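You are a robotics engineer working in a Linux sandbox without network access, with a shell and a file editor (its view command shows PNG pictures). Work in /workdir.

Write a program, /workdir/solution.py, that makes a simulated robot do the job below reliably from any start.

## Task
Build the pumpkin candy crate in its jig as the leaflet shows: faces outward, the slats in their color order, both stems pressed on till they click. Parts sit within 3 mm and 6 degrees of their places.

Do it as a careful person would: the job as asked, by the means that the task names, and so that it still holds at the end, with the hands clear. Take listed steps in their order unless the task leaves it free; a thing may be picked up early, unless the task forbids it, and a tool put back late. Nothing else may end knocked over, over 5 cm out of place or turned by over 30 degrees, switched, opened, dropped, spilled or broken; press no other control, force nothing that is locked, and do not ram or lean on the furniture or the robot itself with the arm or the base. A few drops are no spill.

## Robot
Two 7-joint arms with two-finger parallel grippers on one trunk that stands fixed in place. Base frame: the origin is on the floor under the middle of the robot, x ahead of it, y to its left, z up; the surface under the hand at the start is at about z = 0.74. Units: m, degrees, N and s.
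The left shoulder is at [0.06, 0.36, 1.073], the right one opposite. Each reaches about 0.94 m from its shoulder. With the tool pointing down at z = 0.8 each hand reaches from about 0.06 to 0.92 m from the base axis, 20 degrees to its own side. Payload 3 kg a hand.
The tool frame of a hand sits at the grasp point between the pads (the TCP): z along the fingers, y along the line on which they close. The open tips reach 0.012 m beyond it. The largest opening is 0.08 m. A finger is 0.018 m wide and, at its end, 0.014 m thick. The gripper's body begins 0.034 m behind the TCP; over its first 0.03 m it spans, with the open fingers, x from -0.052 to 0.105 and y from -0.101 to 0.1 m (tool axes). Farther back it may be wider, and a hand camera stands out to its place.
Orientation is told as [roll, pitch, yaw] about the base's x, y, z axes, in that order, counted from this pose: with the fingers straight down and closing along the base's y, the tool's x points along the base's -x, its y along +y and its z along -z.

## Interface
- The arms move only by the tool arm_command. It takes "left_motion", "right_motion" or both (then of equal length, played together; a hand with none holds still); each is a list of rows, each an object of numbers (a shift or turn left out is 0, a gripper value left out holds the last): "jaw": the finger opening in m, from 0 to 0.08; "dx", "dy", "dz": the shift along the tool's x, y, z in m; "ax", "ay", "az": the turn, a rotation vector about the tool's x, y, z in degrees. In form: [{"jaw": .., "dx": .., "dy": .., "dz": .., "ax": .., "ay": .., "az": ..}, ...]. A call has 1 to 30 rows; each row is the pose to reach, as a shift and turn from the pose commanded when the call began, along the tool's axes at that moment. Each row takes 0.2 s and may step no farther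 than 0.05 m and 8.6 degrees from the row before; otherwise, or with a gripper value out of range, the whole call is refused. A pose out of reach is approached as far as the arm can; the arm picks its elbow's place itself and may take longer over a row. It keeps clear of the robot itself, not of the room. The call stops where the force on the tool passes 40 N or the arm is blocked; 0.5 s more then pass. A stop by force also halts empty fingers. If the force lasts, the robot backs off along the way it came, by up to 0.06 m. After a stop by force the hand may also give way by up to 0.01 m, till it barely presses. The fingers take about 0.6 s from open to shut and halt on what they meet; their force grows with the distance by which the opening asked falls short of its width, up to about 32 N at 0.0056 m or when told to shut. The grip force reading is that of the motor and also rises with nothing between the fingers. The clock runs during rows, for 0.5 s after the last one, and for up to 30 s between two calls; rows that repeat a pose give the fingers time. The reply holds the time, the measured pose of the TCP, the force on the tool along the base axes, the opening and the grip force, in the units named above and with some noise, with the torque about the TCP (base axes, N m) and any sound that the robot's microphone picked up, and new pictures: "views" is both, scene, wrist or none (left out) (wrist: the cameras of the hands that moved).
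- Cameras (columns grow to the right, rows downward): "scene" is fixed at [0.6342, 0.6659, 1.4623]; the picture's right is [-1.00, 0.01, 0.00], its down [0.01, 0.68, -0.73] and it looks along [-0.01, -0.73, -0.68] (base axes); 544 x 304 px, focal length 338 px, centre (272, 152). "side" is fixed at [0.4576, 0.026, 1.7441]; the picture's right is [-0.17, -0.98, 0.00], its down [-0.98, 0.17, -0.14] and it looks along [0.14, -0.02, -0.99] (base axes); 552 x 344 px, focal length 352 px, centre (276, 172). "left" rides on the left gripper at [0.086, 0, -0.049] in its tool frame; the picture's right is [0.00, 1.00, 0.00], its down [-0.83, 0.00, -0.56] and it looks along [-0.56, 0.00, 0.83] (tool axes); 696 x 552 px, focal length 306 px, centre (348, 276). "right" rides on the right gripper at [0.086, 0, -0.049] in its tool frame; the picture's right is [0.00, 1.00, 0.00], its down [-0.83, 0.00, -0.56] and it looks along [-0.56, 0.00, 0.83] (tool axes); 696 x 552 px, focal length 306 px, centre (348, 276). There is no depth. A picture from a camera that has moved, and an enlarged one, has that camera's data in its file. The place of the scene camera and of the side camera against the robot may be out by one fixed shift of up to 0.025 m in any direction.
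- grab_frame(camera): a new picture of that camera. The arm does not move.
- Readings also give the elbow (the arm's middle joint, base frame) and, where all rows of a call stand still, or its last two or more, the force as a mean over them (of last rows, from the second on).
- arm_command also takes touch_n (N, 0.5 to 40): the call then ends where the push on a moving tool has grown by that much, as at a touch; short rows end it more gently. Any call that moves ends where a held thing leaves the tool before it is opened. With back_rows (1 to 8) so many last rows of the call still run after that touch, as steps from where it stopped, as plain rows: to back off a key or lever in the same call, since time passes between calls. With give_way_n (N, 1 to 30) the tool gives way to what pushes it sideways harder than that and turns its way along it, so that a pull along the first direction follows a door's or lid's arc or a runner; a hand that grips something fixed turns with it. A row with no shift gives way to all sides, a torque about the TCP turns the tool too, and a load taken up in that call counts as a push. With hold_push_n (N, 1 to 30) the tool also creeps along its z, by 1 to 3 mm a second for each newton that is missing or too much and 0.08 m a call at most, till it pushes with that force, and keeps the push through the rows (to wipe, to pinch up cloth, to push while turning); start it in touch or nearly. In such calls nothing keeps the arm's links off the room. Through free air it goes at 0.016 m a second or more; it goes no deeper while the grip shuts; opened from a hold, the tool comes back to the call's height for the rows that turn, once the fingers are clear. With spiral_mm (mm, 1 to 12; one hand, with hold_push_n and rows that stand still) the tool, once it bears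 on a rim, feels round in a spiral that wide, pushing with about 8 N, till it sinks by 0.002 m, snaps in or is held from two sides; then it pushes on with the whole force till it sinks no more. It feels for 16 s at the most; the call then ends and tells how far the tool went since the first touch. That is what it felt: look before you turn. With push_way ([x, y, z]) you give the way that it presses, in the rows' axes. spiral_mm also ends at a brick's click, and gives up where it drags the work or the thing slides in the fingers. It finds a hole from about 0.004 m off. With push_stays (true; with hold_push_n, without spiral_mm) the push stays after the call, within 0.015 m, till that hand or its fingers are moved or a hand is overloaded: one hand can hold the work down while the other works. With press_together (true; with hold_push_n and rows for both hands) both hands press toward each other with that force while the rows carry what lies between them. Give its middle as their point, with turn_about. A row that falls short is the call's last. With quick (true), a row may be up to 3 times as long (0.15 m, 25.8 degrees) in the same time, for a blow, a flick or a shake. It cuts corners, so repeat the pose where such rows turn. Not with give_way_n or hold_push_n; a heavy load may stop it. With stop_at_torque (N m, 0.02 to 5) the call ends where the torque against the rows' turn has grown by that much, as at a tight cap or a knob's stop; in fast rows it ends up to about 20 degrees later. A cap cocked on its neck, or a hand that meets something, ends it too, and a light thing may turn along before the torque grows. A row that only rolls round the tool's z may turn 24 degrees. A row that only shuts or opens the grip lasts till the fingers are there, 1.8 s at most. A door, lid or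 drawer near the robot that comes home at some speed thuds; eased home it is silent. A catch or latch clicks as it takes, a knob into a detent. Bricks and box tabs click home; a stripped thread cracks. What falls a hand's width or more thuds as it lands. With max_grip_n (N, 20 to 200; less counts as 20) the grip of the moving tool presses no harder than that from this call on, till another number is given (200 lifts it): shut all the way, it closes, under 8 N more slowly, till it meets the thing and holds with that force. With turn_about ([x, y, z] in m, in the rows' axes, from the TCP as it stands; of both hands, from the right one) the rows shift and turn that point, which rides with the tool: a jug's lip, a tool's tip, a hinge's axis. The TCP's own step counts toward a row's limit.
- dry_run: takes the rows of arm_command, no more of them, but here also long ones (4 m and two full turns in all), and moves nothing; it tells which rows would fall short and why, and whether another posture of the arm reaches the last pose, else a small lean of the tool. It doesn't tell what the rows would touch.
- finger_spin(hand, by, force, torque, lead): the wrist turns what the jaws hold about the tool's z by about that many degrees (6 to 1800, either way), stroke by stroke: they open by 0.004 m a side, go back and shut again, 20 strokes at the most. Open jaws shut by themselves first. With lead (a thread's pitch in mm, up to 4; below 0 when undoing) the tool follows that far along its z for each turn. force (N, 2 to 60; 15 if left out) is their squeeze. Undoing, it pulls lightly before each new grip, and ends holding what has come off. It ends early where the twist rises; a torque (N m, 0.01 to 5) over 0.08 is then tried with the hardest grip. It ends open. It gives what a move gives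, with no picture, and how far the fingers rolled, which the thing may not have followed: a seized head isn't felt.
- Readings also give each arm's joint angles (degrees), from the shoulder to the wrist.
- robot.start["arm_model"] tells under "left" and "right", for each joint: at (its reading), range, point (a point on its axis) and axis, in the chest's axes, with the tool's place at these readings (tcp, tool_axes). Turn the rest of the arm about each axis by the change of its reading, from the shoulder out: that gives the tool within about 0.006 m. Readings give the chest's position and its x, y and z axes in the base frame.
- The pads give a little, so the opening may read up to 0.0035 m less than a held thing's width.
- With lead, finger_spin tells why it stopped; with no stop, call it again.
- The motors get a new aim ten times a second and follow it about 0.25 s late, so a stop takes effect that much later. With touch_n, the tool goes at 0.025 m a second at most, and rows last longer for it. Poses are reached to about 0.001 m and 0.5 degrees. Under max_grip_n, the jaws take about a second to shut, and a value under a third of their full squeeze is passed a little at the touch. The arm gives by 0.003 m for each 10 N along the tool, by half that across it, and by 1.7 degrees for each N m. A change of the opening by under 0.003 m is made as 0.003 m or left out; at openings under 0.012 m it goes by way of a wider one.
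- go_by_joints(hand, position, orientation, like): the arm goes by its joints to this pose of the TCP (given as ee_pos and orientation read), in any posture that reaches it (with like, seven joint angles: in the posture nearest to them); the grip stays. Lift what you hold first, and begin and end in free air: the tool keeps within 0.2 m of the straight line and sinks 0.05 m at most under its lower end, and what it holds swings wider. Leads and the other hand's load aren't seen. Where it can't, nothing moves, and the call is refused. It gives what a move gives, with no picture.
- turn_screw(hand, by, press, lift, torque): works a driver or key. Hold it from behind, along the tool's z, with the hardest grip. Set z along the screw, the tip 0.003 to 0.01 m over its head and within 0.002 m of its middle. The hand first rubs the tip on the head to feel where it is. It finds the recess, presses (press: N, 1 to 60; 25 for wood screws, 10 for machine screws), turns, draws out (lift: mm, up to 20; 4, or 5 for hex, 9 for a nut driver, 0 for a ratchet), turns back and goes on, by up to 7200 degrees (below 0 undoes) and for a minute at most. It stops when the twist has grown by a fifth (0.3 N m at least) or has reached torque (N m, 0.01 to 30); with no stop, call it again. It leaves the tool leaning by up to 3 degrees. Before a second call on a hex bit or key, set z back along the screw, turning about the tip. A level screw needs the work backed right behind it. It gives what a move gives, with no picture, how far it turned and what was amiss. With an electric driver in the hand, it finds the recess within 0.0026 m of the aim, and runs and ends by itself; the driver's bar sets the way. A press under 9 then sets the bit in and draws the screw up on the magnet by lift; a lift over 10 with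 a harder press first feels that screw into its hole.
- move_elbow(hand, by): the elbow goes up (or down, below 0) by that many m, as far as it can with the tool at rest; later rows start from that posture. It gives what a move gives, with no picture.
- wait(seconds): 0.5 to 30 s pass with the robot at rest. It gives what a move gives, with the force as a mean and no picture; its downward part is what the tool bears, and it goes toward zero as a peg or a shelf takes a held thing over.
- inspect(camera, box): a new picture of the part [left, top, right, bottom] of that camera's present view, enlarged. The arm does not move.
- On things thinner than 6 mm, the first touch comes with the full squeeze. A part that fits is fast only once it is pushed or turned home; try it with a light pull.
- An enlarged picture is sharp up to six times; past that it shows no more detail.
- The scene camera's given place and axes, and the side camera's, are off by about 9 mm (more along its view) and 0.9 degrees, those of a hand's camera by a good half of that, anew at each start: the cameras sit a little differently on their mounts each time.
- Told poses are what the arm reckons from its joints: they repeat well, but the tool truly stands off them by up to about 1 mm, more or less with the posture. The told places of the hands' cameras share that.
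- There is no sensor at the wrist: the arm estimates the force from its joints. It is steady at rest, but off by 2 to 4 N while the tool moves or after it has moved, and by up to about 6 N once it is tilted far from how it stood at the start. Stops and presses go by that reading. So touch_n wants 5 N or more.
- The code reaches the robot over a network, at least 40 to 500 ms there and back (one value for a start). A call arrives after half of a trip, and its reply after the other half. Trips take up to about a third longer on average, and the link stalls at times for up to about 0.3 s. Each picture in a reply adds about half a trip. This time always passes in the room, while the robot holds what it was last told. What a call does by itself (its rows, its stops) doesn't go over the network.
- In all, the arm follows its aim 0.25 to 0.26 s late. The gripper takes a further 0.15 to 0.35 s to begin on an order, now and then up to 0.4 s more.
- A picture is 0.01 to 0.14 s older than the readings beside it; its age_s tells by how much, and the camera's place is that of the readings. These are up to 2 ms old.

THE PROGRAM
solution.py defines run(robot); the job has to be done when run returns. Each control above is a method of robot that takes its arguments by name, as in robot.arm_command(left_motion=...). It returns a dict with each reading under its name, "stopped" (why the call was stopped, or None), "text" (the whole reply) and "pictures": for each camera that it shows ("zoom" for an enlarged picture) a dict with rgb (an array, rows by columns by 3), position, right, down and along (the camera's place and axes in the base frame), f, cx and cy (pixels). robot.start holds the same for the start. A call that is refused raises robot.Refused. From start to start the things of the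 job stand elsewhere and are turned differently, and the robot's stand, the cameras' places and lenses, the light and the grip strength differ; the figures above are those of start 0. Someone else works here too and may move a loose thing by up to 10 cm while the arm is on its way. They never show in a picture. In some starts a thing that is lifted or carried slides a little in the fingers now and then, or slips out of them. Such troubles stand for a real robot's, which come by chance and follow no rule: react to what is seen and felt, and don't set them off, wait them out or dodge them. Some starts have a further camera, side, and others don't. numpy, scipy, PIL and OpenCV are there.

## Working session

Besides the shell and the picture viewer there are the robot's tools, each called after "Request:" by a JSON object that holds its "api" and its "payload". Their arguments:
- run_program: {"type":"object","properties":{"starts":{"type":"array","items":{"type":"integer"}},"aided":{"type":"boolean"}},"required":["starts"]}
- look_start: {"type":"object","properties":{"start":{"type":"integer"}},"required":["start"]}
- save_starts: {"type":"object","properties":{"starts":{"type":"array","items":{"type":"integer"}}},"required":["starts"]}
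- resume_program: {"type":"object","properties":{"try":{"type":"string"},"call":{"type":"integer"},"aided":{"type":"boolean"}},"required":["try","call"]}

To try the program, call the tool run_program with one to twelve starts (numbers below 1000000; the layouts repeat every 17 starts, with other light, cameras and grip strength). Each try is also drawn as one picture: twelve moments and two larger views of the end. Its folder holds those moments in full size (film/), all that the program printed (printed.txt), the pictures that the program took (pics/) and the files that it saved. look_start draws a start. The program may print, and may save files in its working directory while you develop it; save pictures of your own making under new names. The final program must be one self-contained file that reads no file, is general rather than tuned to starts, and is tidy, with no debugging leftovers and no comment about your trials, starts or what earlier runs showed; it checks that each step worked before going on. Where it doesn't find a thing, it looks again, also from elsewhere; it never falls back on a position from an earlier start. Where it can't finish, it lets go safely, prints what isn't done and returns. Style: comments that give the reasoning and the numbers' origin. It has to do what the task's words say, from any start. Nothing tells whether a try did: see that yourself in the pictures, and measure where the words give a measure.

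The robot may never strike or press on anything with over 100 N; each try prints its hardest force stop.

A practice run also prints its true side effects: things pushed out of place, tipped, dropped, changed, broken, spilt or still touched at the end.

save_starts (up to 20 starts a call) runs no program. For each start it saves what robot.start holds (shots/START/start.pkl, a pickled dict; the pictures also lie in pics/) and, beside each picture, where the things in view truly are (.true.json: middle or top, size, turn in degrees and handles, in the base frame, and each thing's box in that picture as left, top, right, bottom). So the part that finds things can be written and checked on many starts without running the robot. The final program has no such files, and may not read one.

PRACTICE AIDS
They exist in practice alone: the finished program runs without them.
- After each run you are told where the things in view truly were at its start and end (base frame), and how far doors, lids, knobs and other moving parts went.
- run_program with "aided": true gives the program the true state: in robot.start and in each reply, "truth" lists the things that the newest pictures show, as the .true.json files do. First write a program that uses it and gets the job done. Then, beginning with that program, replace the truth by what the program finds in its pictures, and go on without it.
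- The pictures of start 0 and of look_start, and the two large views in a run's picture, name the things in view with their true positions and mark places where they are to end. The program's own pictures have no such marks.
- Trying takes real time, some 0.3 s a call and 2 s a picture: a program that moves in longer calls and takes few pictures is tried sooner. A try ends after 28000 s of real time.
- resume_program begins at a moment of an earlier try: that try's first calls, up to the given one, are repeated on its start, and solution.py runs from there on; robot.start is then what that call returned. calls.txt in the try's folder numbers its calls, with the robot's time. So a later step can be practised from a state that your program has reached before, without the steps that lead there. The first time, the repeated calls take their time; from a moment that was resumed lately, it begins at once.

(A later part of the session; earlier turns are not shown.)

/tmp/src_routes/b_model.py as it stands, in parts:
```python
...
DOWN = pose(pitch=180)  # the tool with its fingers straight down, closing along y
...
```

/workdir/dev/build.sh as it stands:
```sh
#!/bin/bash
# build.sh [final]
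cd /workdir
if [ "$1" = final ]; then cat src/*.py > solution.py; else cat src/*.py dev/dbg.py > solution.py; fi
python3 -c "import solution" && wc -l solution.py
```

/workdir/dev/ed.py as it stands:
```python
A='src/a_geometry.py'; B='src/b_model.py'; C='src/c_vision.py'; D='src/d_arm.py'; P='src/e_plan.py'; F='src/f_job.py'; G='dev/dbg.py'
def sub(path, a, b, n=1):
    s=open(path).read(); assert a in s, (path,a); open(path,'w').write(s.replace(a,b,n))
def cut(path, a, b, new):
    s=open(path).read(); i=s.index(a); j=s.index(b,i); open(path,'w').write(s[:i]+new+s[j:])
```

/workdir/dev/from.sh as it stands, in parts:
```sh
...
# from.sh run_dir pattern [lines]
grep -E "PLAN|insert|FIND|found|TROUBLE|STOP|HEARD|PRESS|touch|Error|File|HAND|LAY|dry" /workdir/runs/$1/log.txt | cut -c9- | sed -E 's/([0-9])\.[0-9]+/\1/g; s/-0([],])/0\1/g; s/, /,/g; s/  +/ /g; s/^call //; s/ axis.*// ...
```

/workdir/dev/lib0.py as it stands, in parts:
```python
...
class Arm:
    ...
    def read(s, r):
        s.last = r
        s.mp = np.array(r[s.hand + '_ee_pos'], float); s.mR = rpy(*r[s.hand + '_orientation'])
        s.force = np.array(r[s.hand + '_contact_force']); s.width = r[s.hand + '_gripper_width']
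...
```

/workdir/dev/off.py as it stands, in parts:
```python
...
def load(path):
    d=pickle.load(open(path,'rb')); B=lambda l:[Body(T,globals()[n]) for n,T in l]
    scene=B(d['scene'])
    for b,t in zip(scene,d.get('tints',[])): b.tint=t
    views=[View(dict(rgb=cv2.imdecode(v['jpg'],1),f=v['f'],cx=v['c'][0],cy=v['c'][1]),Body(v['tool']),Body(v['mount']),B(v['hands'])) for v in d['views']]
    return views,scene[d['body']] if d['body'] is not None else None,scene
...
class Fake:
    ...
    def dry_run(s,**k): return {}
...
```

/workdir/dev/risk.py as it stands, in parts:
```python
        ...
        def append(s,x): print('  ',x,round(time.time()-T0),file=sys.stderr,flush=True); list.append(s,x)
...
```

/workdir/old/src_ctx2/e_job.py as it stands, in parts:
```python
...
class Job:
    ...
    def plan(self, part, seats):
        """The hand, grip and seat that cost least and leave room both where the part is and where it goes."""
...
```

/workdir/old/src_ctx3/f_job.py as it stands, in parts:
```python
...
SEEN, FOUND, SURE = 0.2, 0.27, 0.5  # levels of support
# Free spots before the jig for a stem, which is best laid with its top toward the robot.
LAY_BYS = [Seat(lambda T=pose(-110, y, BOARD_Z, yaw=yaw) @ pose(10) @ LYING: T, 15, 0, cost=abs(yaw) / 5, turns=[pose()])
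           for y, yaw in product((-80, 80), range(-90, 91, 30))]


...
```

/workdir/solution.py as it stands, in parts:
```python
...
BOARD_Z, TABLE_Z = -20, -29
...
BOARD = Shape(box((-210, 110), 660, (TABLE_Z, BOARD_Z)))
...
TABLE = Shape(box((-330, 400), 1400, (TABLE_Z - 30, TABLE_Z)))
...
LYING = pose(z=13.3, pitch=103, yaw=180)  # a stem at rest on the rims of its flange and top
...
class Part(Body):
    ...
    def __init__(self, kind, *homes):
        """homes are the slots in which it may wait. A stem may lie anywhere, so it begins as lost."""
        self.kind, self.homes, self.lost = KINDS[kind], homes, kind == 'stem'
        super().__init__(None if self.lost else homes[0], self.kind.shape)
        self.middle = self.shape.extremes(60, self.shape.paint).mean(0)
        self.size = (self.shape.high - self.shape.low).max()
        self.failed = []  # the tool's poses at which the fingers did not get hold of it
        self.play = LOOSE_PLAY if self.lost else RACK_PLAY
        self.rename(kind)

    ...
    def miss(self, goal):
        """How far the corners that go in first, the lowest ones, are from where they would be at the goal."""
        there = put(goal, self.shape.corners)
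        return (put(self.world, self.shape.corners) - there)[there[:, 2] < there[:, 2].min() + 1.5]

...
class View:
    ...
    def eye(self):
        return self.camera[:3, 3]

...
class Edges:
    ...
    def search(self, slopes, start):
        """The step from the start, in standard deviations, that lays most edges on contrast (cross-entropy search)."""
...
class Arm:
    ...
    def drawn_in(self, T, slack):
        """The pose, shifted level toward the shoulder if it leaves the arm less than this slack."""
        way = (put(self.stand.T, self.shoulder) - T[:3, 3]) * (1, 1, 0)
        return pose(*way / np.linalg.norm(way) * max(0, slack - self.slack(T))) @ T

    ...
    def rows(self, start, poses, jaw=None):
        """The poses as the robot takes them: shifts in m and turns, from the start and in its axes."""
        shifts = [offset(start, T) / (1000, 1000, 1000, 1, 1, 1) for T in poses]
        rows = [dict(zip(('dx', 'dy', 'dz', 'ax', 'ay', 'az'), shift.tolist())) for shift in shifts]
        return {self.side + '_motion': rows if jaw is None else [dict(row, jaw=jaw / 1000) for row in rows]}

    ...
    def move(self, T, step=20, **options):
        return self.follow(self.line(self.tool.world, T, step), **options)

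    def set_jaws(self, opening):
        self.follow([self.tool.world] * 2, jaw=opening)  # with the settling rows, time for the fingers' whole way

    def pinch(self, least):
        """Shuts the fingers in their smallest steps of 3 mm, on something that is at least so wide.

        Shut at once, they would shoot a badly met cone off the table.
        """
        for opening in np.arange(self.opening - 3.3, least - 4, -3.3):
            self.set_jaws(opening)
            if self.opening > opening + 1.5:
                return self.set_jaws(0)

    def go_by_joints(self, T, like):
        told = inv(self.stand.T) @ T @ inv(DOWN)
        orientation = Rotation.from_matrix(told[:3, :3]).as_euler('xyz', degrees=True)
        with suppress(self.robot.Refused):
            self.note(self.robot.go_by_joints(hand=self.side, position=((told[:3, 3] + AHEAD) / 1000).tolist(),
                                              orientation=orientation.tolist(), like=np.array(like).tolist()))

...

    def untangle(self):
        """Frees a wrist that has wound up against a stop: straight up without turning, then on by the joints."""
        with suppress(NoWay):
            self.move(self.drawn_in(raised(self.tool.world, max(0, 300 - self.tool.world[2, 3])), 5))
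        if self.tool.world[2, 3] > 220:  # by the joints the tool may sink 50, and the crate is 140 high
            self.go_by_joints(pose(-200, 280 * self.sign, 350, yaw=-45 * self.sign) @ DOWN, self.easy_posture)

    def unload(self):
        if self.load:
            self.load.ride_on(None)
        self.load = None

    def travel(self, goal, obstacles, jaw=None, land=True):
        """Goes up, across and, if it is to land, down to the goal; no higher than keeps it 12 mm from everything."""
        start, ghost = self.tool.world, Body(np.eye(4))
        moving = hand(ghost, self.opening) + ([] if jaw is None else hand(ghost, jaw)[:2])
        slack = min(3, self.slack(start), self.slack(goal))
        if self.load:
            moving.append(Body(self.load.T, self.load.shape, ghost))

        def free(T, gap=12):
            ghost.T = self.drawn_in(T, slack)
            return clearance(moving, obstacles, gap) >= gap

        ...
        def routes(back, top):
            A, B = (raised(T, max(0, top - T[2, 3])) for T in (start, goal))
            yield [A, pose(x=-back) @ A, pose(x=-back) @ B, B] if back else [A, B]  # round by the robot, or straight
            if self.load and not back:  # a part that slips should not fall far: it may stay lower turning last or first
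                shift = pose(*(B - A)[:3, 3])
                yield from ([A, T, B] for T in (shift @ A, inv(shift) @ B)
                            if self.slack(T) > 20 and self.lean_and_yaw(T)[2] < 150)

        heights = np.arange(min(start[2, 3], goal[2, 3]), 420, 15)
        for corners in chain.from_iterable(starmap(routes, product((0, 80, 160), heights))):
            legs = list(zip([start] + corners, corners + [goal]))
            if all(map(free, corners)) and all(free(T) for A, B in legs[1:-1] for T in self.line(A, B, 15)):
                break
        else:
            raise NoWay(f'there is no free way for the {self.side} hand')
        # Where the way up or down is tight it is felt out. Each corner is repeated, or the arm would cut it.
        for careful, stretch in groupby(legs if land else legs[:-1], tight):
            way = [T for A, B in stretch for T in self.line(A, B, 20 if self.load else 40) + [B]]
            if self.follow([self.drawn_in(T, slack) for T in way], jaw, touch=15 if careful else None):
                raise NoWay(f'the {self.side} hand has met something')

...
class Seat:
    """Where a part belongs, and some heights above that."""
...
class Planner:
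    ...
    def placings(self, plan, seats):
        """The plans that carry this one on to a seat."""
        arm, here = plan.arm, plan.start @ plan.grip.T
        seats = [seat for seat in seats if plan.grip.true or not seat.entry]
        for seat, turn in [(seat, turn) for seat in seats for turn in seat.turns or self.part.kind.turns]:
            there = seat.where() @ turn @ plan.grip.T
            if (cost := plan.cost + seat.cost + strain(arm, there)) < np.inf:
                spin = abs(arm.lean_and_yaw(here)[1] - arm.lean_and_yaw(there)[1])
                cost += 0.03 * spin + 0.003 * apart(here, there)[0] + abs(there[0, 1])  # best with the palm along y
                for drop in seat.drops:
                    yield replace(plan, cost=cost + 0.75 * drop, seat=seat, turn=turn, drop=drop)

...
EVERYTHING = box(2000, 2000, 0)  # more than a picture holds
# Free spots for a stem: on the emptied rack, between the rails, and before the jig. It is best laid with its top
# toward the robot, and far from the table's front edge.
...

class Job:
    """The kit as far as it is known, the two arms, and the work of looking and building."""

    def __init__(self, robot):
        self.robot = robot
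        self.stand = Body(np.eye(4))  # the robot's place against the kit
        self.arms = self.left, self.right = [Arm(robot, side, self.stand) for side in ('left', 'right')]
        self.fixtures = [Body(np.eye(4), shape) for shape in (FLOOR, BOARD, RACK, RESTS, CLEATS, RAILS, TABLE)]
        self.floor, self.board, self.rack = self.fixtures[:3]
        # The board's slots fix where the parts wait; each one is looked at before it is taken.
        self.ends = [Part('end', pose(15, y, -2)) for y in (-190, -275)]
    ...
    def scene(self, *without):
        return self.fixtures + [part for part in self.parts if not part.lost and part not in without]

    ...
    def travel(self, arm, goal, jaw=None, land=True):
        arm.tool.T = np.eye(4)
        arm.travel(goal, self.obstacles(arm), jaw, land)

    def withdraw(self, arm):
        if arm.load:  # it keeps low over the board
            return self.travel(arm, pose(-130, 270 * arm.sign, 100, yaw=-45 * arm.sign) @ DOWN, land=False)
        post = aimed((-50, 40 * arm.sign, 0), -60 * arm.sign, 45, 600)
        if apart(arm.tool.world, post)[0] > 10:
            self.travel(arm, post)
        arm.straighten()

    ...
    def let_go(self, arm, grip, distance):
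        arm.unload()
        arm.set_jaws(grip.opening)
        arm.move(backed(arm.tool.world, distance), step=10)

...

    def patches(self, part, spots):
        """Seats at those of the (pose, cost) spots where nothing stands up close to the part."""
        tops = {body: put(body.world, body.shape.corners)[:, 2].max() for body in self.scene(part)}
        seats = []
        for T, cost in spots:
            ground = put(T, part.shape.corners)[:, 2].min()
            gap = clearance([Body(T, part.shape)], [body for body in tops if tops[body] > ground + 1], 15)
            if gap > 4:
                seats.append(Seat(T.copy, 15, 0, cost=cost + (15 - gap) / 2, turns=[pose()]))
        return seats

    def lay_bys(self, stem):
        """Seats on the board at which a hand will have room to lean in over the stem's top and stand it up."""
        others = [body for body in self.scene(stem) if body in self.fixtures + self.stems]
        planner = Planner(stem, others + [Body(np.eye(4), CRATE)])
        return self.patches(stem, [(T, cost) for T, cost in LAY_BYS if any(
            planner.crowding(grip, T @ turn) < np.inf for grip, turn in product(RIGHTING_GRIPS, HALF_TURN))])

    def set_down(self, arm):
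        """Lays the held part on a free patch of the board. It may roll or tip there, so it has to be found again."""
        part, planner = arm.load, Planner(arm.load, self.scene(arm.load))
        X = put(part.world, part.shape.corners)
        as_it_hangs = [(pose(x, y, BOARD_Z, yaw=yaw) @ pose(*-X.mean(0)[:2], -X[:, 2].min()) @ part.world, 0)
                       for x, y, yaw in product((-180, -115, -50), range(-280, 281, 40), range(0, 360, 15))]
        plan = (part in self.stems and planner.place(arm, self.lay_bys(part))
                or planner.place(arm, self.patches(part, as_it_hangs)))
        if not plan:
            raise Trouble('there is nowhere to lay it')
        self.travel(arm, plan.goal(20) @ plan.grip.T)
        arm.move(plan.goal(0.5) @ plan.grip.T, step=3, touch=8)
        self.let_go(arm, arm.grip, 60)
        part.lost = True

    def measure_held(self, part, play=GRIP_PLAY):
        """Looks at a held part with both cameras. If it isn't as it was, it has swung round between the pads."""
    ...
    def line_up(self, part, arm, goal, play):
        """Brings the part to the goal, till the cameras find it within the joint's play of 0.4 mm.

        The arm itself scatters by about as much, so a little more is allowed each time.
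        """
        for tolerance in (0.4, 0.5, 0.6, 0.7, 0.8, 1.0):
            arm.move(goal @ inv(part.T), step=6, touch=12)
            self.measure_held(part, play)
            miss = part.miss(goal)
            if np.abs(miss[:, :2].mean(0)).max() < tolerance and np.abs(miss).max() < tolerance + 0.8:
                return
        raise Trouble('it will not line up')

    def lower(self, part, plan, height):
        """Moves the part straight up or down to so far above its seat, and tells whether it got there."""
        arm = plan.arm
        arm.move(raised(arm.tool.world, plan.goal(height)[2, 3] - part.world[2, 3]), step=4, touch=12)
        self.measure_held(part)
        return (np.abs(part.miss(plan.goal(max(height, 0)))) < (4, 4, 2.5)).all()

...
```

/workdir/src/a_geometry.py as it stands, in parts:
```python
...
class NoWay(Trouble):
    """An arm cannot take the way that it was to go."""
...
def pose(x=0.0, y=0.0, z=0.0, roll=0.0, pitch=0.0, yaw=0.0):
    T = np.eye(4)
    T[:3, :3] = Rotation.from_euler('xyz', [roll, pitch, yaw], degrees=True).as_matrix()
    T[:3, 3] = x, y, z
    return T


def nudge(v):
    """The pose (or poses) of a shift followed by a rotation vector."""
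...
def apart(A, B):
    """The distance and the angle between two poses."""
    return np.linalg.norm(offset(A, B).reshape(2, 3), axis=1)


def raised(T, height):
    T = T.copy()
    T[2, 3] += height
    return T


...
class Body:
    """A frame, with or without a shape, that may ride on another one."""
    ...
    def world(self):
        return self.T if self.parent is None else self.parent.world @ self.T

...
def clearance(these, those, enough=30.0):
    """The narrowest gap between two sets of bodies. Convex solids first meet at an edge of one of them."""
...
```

```bash
cd /workdir && cat dev/stemgrips.py | head -30; grep -h "insert stem" runs/0{2[0-9],3[0-4]}_start*/log.txt | grep -v "w 23" | sed -E 's/.*insert stem //; s/([0-9])\.[0-9]+/\1/g; s/-0([],])/0\1/g; s/, /,/g; s/cost.* w //' | awk '{print $1,$2,$4,$6,$8}' | python3 -c "
import sys,collections,re
C=collections.Counter()
for l in sys.stdin:
    a,w,g,f,t=l.split(); g,f,t=map(eval,(g,f,t))
    C[(a[0],w,g[4],abs(g[5]),round(f[5]/30)*30,t[4]//5*5,round(t[5]/30)*30)]+=1
for k in sorted(C): print(k,C[k])
"; python3 -c "
import pickle
s=pickle.load(open('/workdir/shots/0/start.pkl','rb')); m=s['arm_model']['right']
for k in m: print(k,m[k])"
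```

```text
import glob,re,collections,sys
c=collections.defaultdict(lambda:[0,0]); fails=[]
for r in sorted(glob.glob('runs/0[23][0-9]_*/log.txt')):
    if int(r[5:8])<int(sys.argv[1]): continue
    L=open(r).read().splitlines()
    for i,l in enumerate(L):
        m=re.search(r'PLAN stem (\w+) cost (\S+) drop \S+ w (\d+) grip (\[.*?\]) from (\[.*?\])',l)
        if not m: continue
        w=int(m.group(3)); g=eval(m.group(4)); f=eval(m.group(5))
        res='ok'; touch=False
        for k in L[i+1:i+60]:
            if 'touch' in k: touch=True
            if 'TROUBLE' in k:
                res='close' if 'did not close' in k else 'ok' if 'slipped' in k else 'skip'; break
            if re.search('PLAN|insert|LAY',k): break
        if res=='skip': continue
        key=('stand' if w==23 else f'upright{round(abs(g[4]))}' if w==25 and abs(g[1])<.1 and abs(g[3])<.1 else 'w26-28' if w<=28 else 'w29-34' if w<=34 else 'w35+')
        c[key][res!='ok']+=1
        if res!='ok': fails.append((r[5:16],key,touch,g,f))
for k in sorted(c): print(k,c[k])
for f in fails: print(*f)
('l', '25', -58, 0, -180, -60, -90) 6
('l', '25', -58, 0, -180, -60, -30) 1
('l', '25', -58, 0, -150, -60, -90) 3
('l', '25', -58, 0, -150, -60, 0) 1
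('l', '25', -58, 0, -120, -60, -90) 1
('l', '25', -58, 0, 180, -60, -90) 7
('l', '25', 66, 180, 0, 65, -120) 1
('l', '26', -58, 0, -180, -60, -30) 6
('l', '26', -58, 0, -180, -60, 0) 1
('l', '26', -58, 0, -150, -60, -30) 1
('l', '26', -58, 0, 180, -60, -30) 1
('r', '25', -66, 0, -90, -65, -30) 1
('r', '25', -66, 0, 120, -70, 90) 1
('r', '25', -58, 0, -180, -60, 90) 5
('r', '25', -58, 0, 90, -60, 90) 2
('r', '25', -58, 0, 120, -60, 0) 1
('r', '25', -58, 0, 150, -60, 90) 3
('r', '25', -58, 0, 180, -60, 90) 13
('r', '25', 66, 180, 60, 65, 150) 1
('r', '26', -73, 0, 0, -75, 60) 1
('r', '26', -58, 0, 180, -60, 30) 1
at [7.77, -11.81, 6.87, 129.31, 1.57, 62.42, 13.76]
range [[-164.0, 164.0], [-99.0, 99.0], [-164.0, 164.0], [6.0, 174.0], [-164.0, 164.0], [-33.0, 179.0], [-209.0, 119.0]]
point [[0.06, -0.36, 0.0], [0.06, -0.36, 0.0], [-0.0041, -0.3687, 0.3093], [0.074, -0.3481, 0.3261], [0.4412, -0.2559, 0.2214], [0.4412, -0.2559, 0.2214], [0.5266, -0.2349, 0.1144]]
axis [[0.0, 0.0, 1.0], [-0.1352, 0.9908, 0.0], [-0.2028, -0.0277, 0.9788], [-0.2502, 0.9679, -0.0245], [0.8609, 0.2109, -0.4629], [-0.238, 0.9713, -0.0001], [0.0001, -0.0001, -1.0]]
slides [False, False, False, False, False, False, False]
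tcp [0.5266, -0.2349, 0.0144]
tool_axes [[-1.0, -0.0002, -0.0001], [-0.0002, 1.0, -0.0001], [0.0001, -0.0001, -1.0]]
```

```bash
cd /workdir && python3 - <<'E'
import glob,re,collections,numpy as np
Z=collections.defaultdict(list); N=collections.defaultdict(list)
for r in sorted(glob.glob('runs/0[23][0-9]_*/log.txt')):
    if int(r[5:8])<26: continue
    kind=None; rows=[]
    for l in open(r):
        if re.search('PLAN|insert|TROUBLE|PRESS',l):
            if kind and rows and 'TROUBLE' not in l: Z[kind].append(rows[-1][2]-drop); N[kind].append(len(rows))
            kind=None; rows=[]
        m=re.search(r'insert (?:\w+ )?(end|slat|divider|dowel|stem) \w+ cost \S+ drop (\S+)',l)
        if m: kind=m.group(1); drop=float(m.group(2))
        m=re.search(r'off seat \[(.*?)\]',l)
        if m and kind: rows.append([float(v) for v in m.group(1).split()])
for k in Z: print(k,len(Z[k]),np.percentile(Z[k],[0,5,50,95,100]).round(1),'looks',np.percentile(N[k],[50,90,99,100]))
E
cat > /tmp/probe.py <<'E'

def run(robot):
    s=robot.start
    print({k:v for k,v in s.items() if k not in('pictures','text','arm_model','truth') and not k.startswith('left')})
    R=(pose(0,0,0,*s['right_orientation'])@DOWN)[:3,:3]
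    for name,v in (('up',(0,0,.15)),('back',(-.1,0,0)),('upback',(-.1,0,.15))):
        d=R.T@np.array(v)
        print(name,robot.dry_run(right_motion=[dict(dx=d[0],dy=d[1],dz=d[2])])['text'][:600])
E
cat src/a_geometry.py src/b_model.py /tmp/probe.py > solution.py
```

```text
end 87 [-0.7 -0.5 -0.2  0.2  0.4] looks [ 4.    8.   15.28 17.  ]
slat 247 [-1.9 -1.   0.   0.9  1.4] looks [ 4.    6.   10.08 17.  ]
divider 78 [-0.5 -0.3  0.1  0.7  1.4] looks [ 6.    8.   13.46 15.  ]
dowel 35 [-0.8 -0.4  0.3  1.3  1.8] looks [3.   4.   4.66 5.  ]
stem 64 [-0.5 -0.2  0.3  0.6  0.7] looks [ 4.    6.    9.48 12.  ]
```

Request:
{"api": "resume_program", "payload": {"try": "034_start91", "call": 598, "aided": true}}

```text
start 91: the program ran to its end; ended at 1110 s after 3 calls; force stops 0; side effects: cr stem2 is still touched; picture: runs/035_start91/film.png
truly, at the start (base frame, m): pumpkin end middle [0.766, -0.13, 0.815], turned 90.0 degrees; crate divider middle [0.606, -0.13, 0.794], turned -90.0 degrees; pumpkin end middle [0.766, -0.215, 0.815], turned -90.0 degrees; crate divider middle [0.606, -0.215, 0.794], turned -90.0 degrees; black crate slat middle [0.66, 0.295, 0.765], turned -90.0 degrees; black crate slat middle [0.786, 0.295, 0.765], turned -90.0 degrees; green crate slat middle [0.576, 0.295, 0.765], turned -90.0 degrees; green crate slat middle [0.702, 0.295, 0.765], turned -90.0 degrees; purple crate slat middle [0.618, 0.295, 0.765], turned -90.0 degrees; purple crate slat middle [0.744, 0.295, 0.765], turned -90.0 degrees; dowel handle middle [0.595, 0.06, 0.765], turned -90.0 degrees; pumpkin stem middle [0.596, 0.182, 0.772], turned -90.0 degrees; pumpkin stem middle [0.733, -0.287, 0.751], turned -87.0 degrees; folded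 orange t-shirt middle [0.706, 0.545, 0.771], turned -89.0 degrees; folded orange t-shirt middle [0.716, 0.549, 0.75], turned -91.0 degrees; crate floor middle [0.751, 0.06, 0.759], turned -90.0 degrees
truly, at the end (base frame, m): pumpkin end middle [0.751, 0.142, 0.817], turned 90.0 degrees; crate divider middle [0.75, 0.084, 0.796], turned -90.0 degrees; pumpkin end middle [0.75, -0.021, 0.817], turned -90.0 degrees; crate divider middle [0.751, 0.036, 0.796], turned -90.0 degrees; black crate slat middle [0.703, 0.06, 0.782], turned -90.0 degrees; black crate slat middle [0.798, 0.061, 0.782], turned -90.0 degrees; green crate slat middle [0.799, 0.06, 0.808], turned -90.0 degrees; green crate slat middle [0.702, 0.06, 0.808], turned -90.0 degrees; purple crate slat middle [0.702, 0.06, 0.834], turned -90.0 degrees; purple crate slat middle [0.798, 0.06, 0.834], turned -90.0 degrees; dowel handle middle [0.751, 0.061, 0.873], turned -90.0 degrees; pumpkin stem middle [0.751, 0.147, 0.89], turned -89.0 degrees; pumpkin stem middle [0.64, -0.07, 0.807], turned -110.0 degrees; crate assembly board middle [0.701, 0.06, 0.753], turned -90.0 degrees; crate floor middle [0.751, 0.06, 0.759], turned -90.0 degrees; pumpkin lid middle [0.786, -0.365, 0.777], turned -90.0 degrees
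{'stopped': None, 'clock': 1109.7, 'right_ee_pos': [0.6347, -0.0697, 0.8148], 'right_orientation': [-29.5, 47.9, 120.7], 'right_contact_force': [-0.6, 1.5, 4.5], 'right_wrist_torque': [-0.11, 0.21, -0.03], 'right_gripper_width': 0.0232, 'right_gripper_force': 26.6, 'right_joint angles': [68.1, 64.5, -29.4, 86.4, 124.3, -32.9, -208.6], 'right_elbow': [0.2149, -0.0818, 1.1439], 'right hand out of reach, approached as far as the arm can': 'row 5 (row 5: joint 6, 7 at its end (1 is at the shoulder); short by 0.001 m and 5.0 degrees)', "right joints allow a turn about the tool's z of": [350.0, 0.0], 'chest position': [-0.0, -0.0001, 1.0728], 'chest axes': [[1.0, 0.0001, -0.0001], [-0.0001, 1.0, 0.0], [0.0001, 0.0, 1.0]]}
up right hand would fall short: row 1 (row 1: joint 6, 7 at its end (1 is at the shoulder); short by 0.113 m and 1.0 degrees; another posture of the arm reaches the last pose)
back every row is in reach
upback right hand would fall short: row 1 (row 1: joint 6, 7 at its end (1 is at the shoulder); short by 0.068 m and 1.0 degrees; another posture of the arm reaches the last pose)
```

```bash
cd /workdir && python3 - <<'E'
exec(open('dev/ed.py').read())
cut(F,"# Free spots for a stem:","\n\nclass Job","""# Free spots before the jig for a stem, which is best laid with its top toward the robot.
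LAY_BYS = [(pose(x, y, BOARD_Z, yaw=yaw) @ pose(10) @ LYING, abs(yaw) / 5)
           for (x, y), yaw in product(((-112, -80), (-112, 80), (-190, -85), (-190, 85)), range(-90, 91, 30))]
""")
cut(F,"    def patches(self, part, spots):","    def lay_bys(",'''    def patches(self, part, spots):
        """Seats at those of the (pose, cost) spots that leave room round the part, best where it has not yet lain."""
        others = [body for body in self.scene(part) if body.shape not in (BOARD, TABLE)]
        spots = [(T, cost + 20 * sum(apart(T, laid)[0] < 30 for laid in part.laid)) for T, cost in spots]
        return [Seat(T.copy, 15, 0, cost=cost + (15 - gap) / 2, turns=[pose()])
                for T, cost in spots if (gap := clearance([Body(T, part.shape)], others, 15)) > 4]

''')
sub(F,"""        self.let_go(arm, arm.grip, 60)
        part.lost = True
""","""        self.let_go(arm, arm.grip, 60)
        part.laid.append(plan.goal())
        part.lost = True
""")
sub(B,"""did not get hold of it
""","""did not get hold of it
        self.laid = []  # the poses at which it has been laid down for a new grip
""")
sub(P,"+ abs(there[0, 1])  # best with the palm along y","+ abs(there[0, 1]) / 5  # best with the palm along y")
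sub(F,"for tolerance in (0.4, 0.5, 0.6, 0.7, 0.8, 1.0):","for tolerance in (0.4, 0.5, 0.6, 0.7, 0.8, 1.0, 1.2, 1.4):")
sub(F,"The arm itself scatters by about as much, so a little more is allowed each time.","The arm itself scatters by more than that, so each time a little more is left to the chamfers.")
sub(F,"return (np.abs(part.miss(plan.goal(max(height, 0)))) < (4, 4, 2.5)).all()","return np.abs(part.miss(plan.goal(max(height, 0)))).max() < 3.5  # caught on a rim, it lags by 6 or more")
cut(D,"    def pinch(self, least):","    def go_by_joints",'''    def pinch(self, least):
        """Shuts the fingers in their smallest steps of 3 mm, on something that is at least so wide.

        Shut at once, they would shoot a badly met cone off the table.
        """
        for opening in np.arange(self.opening - 3.3, least - 7, -3.3):
            with suppress(Trouble):  # a thing that only shifts between the pads is also told as having left them
                self.set_jaws(opening)
                if self.opening > opening + 1.5:
                    return self.set_jaws(0)

''')
cut(D,"    def untangle(self):","    def unload",'''    def untangle(self):
        """Frees a wrist that has wound up against a stop: up, turning only where it must, then on by the joints."""
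        turns = [nudge(np.r_[0, 0, 0, turn]) for turn in 15 * np.vstack([np.zeros(3), np.eye(3), -np.eye(3)])]
        for _ in np.arange(self.tool.world[2, 3], 250, 30):  # by the joints it may sink 50, and the crate is 140 high
            steps = [self.drawn_in(raised(self.tool.world @ turn, 30), 5) for turn in turns]
            if self.move(next(filter(self.reaches, steps), steps[0]), touch=15):
                raise NoWay(f'the {self.side} hand has met something')
        self.go_by_joints(pose(-200, 280 * self.sign, 350, yaw=-45 * self.sign) @ DOWN, self.easy_posture)

''')
sub(D,'''    def travel(self, goal, obstacles, jaw=None, land=True):
        """Goes up, across and, if it is to land, down to the goal; no higher than keeps it 12 mm from everything."""
''','''    def travel(self, goal, obstacles, jaw=None, hover=False):
        """Goes up, across and down, no higher than keeps it 12 mm from everything. To hover, it also ends that clear."""
''')
sub(D,"""            if self.load and not back:  # a part that slips should not fall far: it may stay lower turning last or first
""","""            # A part that slips should not fall far. An upright hand may stay lower if it turns last or first.
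            if self.load and not back and max(A[2, 2], B[2, 2]) < -0.85:
""")
sub(D,"""        heights = np.arange(""","""        while hover and not free(goal):
            goal = raised(goal, 15)
        heights = np.arange(""")
sub(D,"groupby(legs if land else legs[:-1], tight)","groupby(legs, tight)")
s=open(F).read().replace("land=True","hover=False").replace("jaw, land)","jaw, hover)").replace("land=False","hover=True"); open(F,'w').write(s)
E
awk 'length>120' src/*.py; grep -n "def raised" -A4 src/a_geometry.py
cat > /tmp/probe.py <<'E'

import pickle
def run(robot):
    s=robot.start
    s.setdefault('pictures',{}); s['pictures']={'left':None,'right':None}
    s['arm_model']={'left':{'point':[[.06,.36,0]]},'right':{'point':[[.06,-.36,0]]}}
    j=Job(robot); j.stand.T=pose(-1,-60); a=j.right
    _f=a.follow
    def f(*x,**k):
        r=_f(*x,**k); print(np.round(a.tool.world[:3,3]),np.round(a.tool.world[:3,2],1),np.round(a.joints)); return r
    a.follow=f
    a.untangle(); print(np.round(a.tool.world[:3,3]),a.joints)
E
cat src/*.py /tmp/probe.py > solution.py
```

```text
        """Goes up, across and down, no higher than keeps it 12 mm from everything. To hover, it also ends that clear."""
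63:def raised(T, height):
64-    T = T.copy()
65-    T[2, 3] += height
66-    return T
67-
```

Request:
{"api": "resume_program", "payload": {"try": "034_start91", "call": 598, "aided": true}}

```text
start 91: the program ran to its end; ended at 1131 s after 16 calls; force stops 0; side effects: cr stem2 is still touched; picture: runs/036_start91/film.png
truly, at the start (base frame, m): pumpkin end middle [0.766, -0.13, 0.815], turned 90.0 degrees; crate divider middle [0.606, -0.13, 0.794], turned -90.0 degrees; pumpkin end middle [0.766, -0.215, 0.815], turned -90.0 degrees; crate divider middle [0.606, -0.215, 0.794], turned -90.0 degrees; black crate slat middle [0.66, 0.295, 0.765], turned -90.0 degrees; black crate slat middle [0.786, 0.295, 0.765], turned -90.0 degrees; green crate slat middle [0.576, 0.295, 0.765], turned -90.0 degrees; green crate slat middle [0.702, 0.295, 0.765], turned -90.0 degrees; purple crate slat middle [0.618, 0.295, 0.765], turned -90.0 degrees; purple crate slat middle [0.744, 0.295, 0.765], turned -90.0 degrees; dowel handle middle [0.595, 0.06, 0.765], turned -90.0 degrees; pumpkin stem middle [0.596, 0.182, 0.772], turned -90.0 degrees; pumpkin stem middle [0.733, -0.287, 0.751], turned -87.0 degrees; folded orange t-shirt middle [0.706, 0.545, 0.771], turned -89.0 degrees; folded orange t-shirt middle [0.716, 0.549, 0.75], turned -91.0 degrees; crate floor middle [0.751, 0.06, 0.759], turned -90.0 degrees
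truly, at the end (base frame, m): pumpkin end middle [0.751, 0.142, 0.817], turned 90.0 degrees; crate divider middle [0.75, 0.084, 0.796], turned -90.0 degrees; pumpkin end middle [0.75, -0.021, 0.817], turned -90.0 degrees; crate divider middle [0.751, 0.036, 0.796], turned -90.0 degrees; black crate slat middle [0.703, 0.06, 0.782], turned -90.0 degrees; black crate slat middle [0.798, 0.061, 0.782], turned -90.0 degrees; green crate slat middle [0.799, 0.06, 0.808], turned -90.0 degrees; green crate slat middle [0.702, 0.06, 0.808], turned -90.0 degrees; purple crate slat middle [0.702, 0.06, 0.834], turned -90.0 degrees; purple crate slat middle [0.798, 0.06, 0.834], turned -90.0 degrees; dowel handle middle [0.751, 0.061, 0.873], turned -90.0 degrees; pumpkin stem middle [0.751, 0.147, 0.89], turned -89.0 degrees; pumpkin stem middle [0.554, -0.217, 1.11], turned 141.0 degrees; pumpkin lid middle [0.786, -0.365, 0.777], turned -90.0 degrees
[-117. -132.   76.] [ 0.8 -0.3 -0.6] [  69.   60.  -30.   90.  122.  -33. -209.]
[-116. -130.  106.] [ 0.9 -0.1 -0.5] [ 101.   83.  -65.  111.  122.    3. -179.]
[-116. -131.  136.] [ 0.9 -0.1 -0.5] [ 102.   78.  -66.  113.  118.    3. -178.]
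[-116. -131.  167.] [ 0.9 -0.1 -0.5] [ 102.   73.  -67.  114.  113.    2. -179.]
[-116. -131.  196.] [ 0.9 -0.1 -0.5] [ 102.   67.  -67.  116.  107.   -1. -178.]
[-117. -130.  226.] [ 0.9 -0.1 -0.5] [ 102.   60.  -68.  118.   95.   -4. -171.]
[-116. -131.  256.] [ 0.9 -0.1 -0.5] [ 105.   58.  -72.  122.   83.   -1. -161.]
[-201. -281.  350.] [101.3, 55.6, -110.0, 116.7, 50.6, 89.8, -66.5]
```

```bash
cd /workdir && python3 - <<'E'
exec(open('dev/ed.py').read())
sub(D,'''"""Goes up, across and down, no higher than keeps it 12 mm from everything. To hover, it also ends that clear."""''','''"""Goes up, across and down, as low as keeps it 12 mm from everything. To hover, it also ends that clear."""''')
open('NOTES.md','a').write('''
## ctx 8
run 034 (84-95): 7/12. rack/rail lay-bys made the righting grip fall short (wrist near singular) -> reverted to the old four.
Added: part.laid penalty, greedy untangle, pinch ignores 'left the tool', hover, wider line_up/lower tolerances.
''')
E
(timeout 560 python3 dev/risk.py 0 > /tmp/r0.txt 2>&1 &) ; timeout 560 python3 dev/risk.py 1 > /tmp/r1.txt 2>&1; sleep 45; cat /tmp/r0.txt /tmp/r1.txt; dev/build.sh
```

```text
0 R14 6s l26>(0,-87 h149 e0 r6) l23>(0,86 h149 e31 r8)
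2 R27 13s r26>(-191,-85 h85 e85 r13) r25>(0,-86 h149 e49 r7) l23>(-0,86 h149 e31 r8)
4 R17 31s r32>(-113,80 h85 e0 r2) l26>(0,-87 h149 e0 r6) l30>(-191,86 h25 e25 r3) r25>(0,86 h149 e40 r6)
6 R16 32s l23>(0,86 h149 e31 r8) r39>(-191,-86 h51 e51 r3) l25>(0,-87 h149 e40 r6)
8 R26 14s r26>(-191,-85 h56 e56 r11) r25>(0,-86 h149 e49 r7) l23>(0,86 h149 e31 r8)
10 R25 13s r31>(-191,86 h85 e85 r8) r25>(0,-86 h149 e65 r9) l23>(0,86 h149 e31 r8)
12 R15 6s l23>(0,86 h149 e31 r8) l25>(0,-87 h149 e47 r8)
14 R22 27s l23>(0,86 h149 e31 r8) r30>(-191,86 h70 e70 r5) r25>(0,-86 h149 e65 r9)
16 R15 15s r26>(-113,-80 h70 e0 r2) l23>(0,86 h149 e31 r8) l26>(0,-87 h149 e0 r6)
total 178
1 R28 11s r39>(-190,-84 h66 e66 r8) r25>(0,-86 h149 e90 r12) l23>(0,86 h149 e31 r8)
3 R19 23s l39>(-191,-85 h25 e25 r1) l25>(-0,86 h149 e75 r11) r23>(0,-87 h149 e31 r8)
5 R16 17s r28>(-113,-80 h85 e0 r3) l26>(0,-87 h149 e0 r6) l23>(0,86 h149 e31 r8)
7 R23 11s l23>(0,86 h149 e31 r8) r26>(-191,-85 h22 e22 r8) r25>(0,-86 h149 e49 r7)
9 R23 15s l29>(-191,-86 h100 e100 r10) l25>(0,-87 h149 e40 r6) l23>(0,86 h149 e31 r8)
11 R22 24s r32>(-113,-80 h55 e0 r1) r32>(-191,-86 h25 e25 r5) l25>(-0,86 h149 e75 r10) l26>(0,-87 h149 e0 r6)
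13 R18 15s l23>(-0,86 h149 e31 r8) l26>(-113,-80 h27 e27 r5) l26>(0,-87 h149 e0 r6)
15 R15 14s l23>(0,86 h149 e31 r8) r33>(-191,-86 h25 e25 r2) l25>(0,-87 h149 e40 r6)
total 166
1960 solution.py
```

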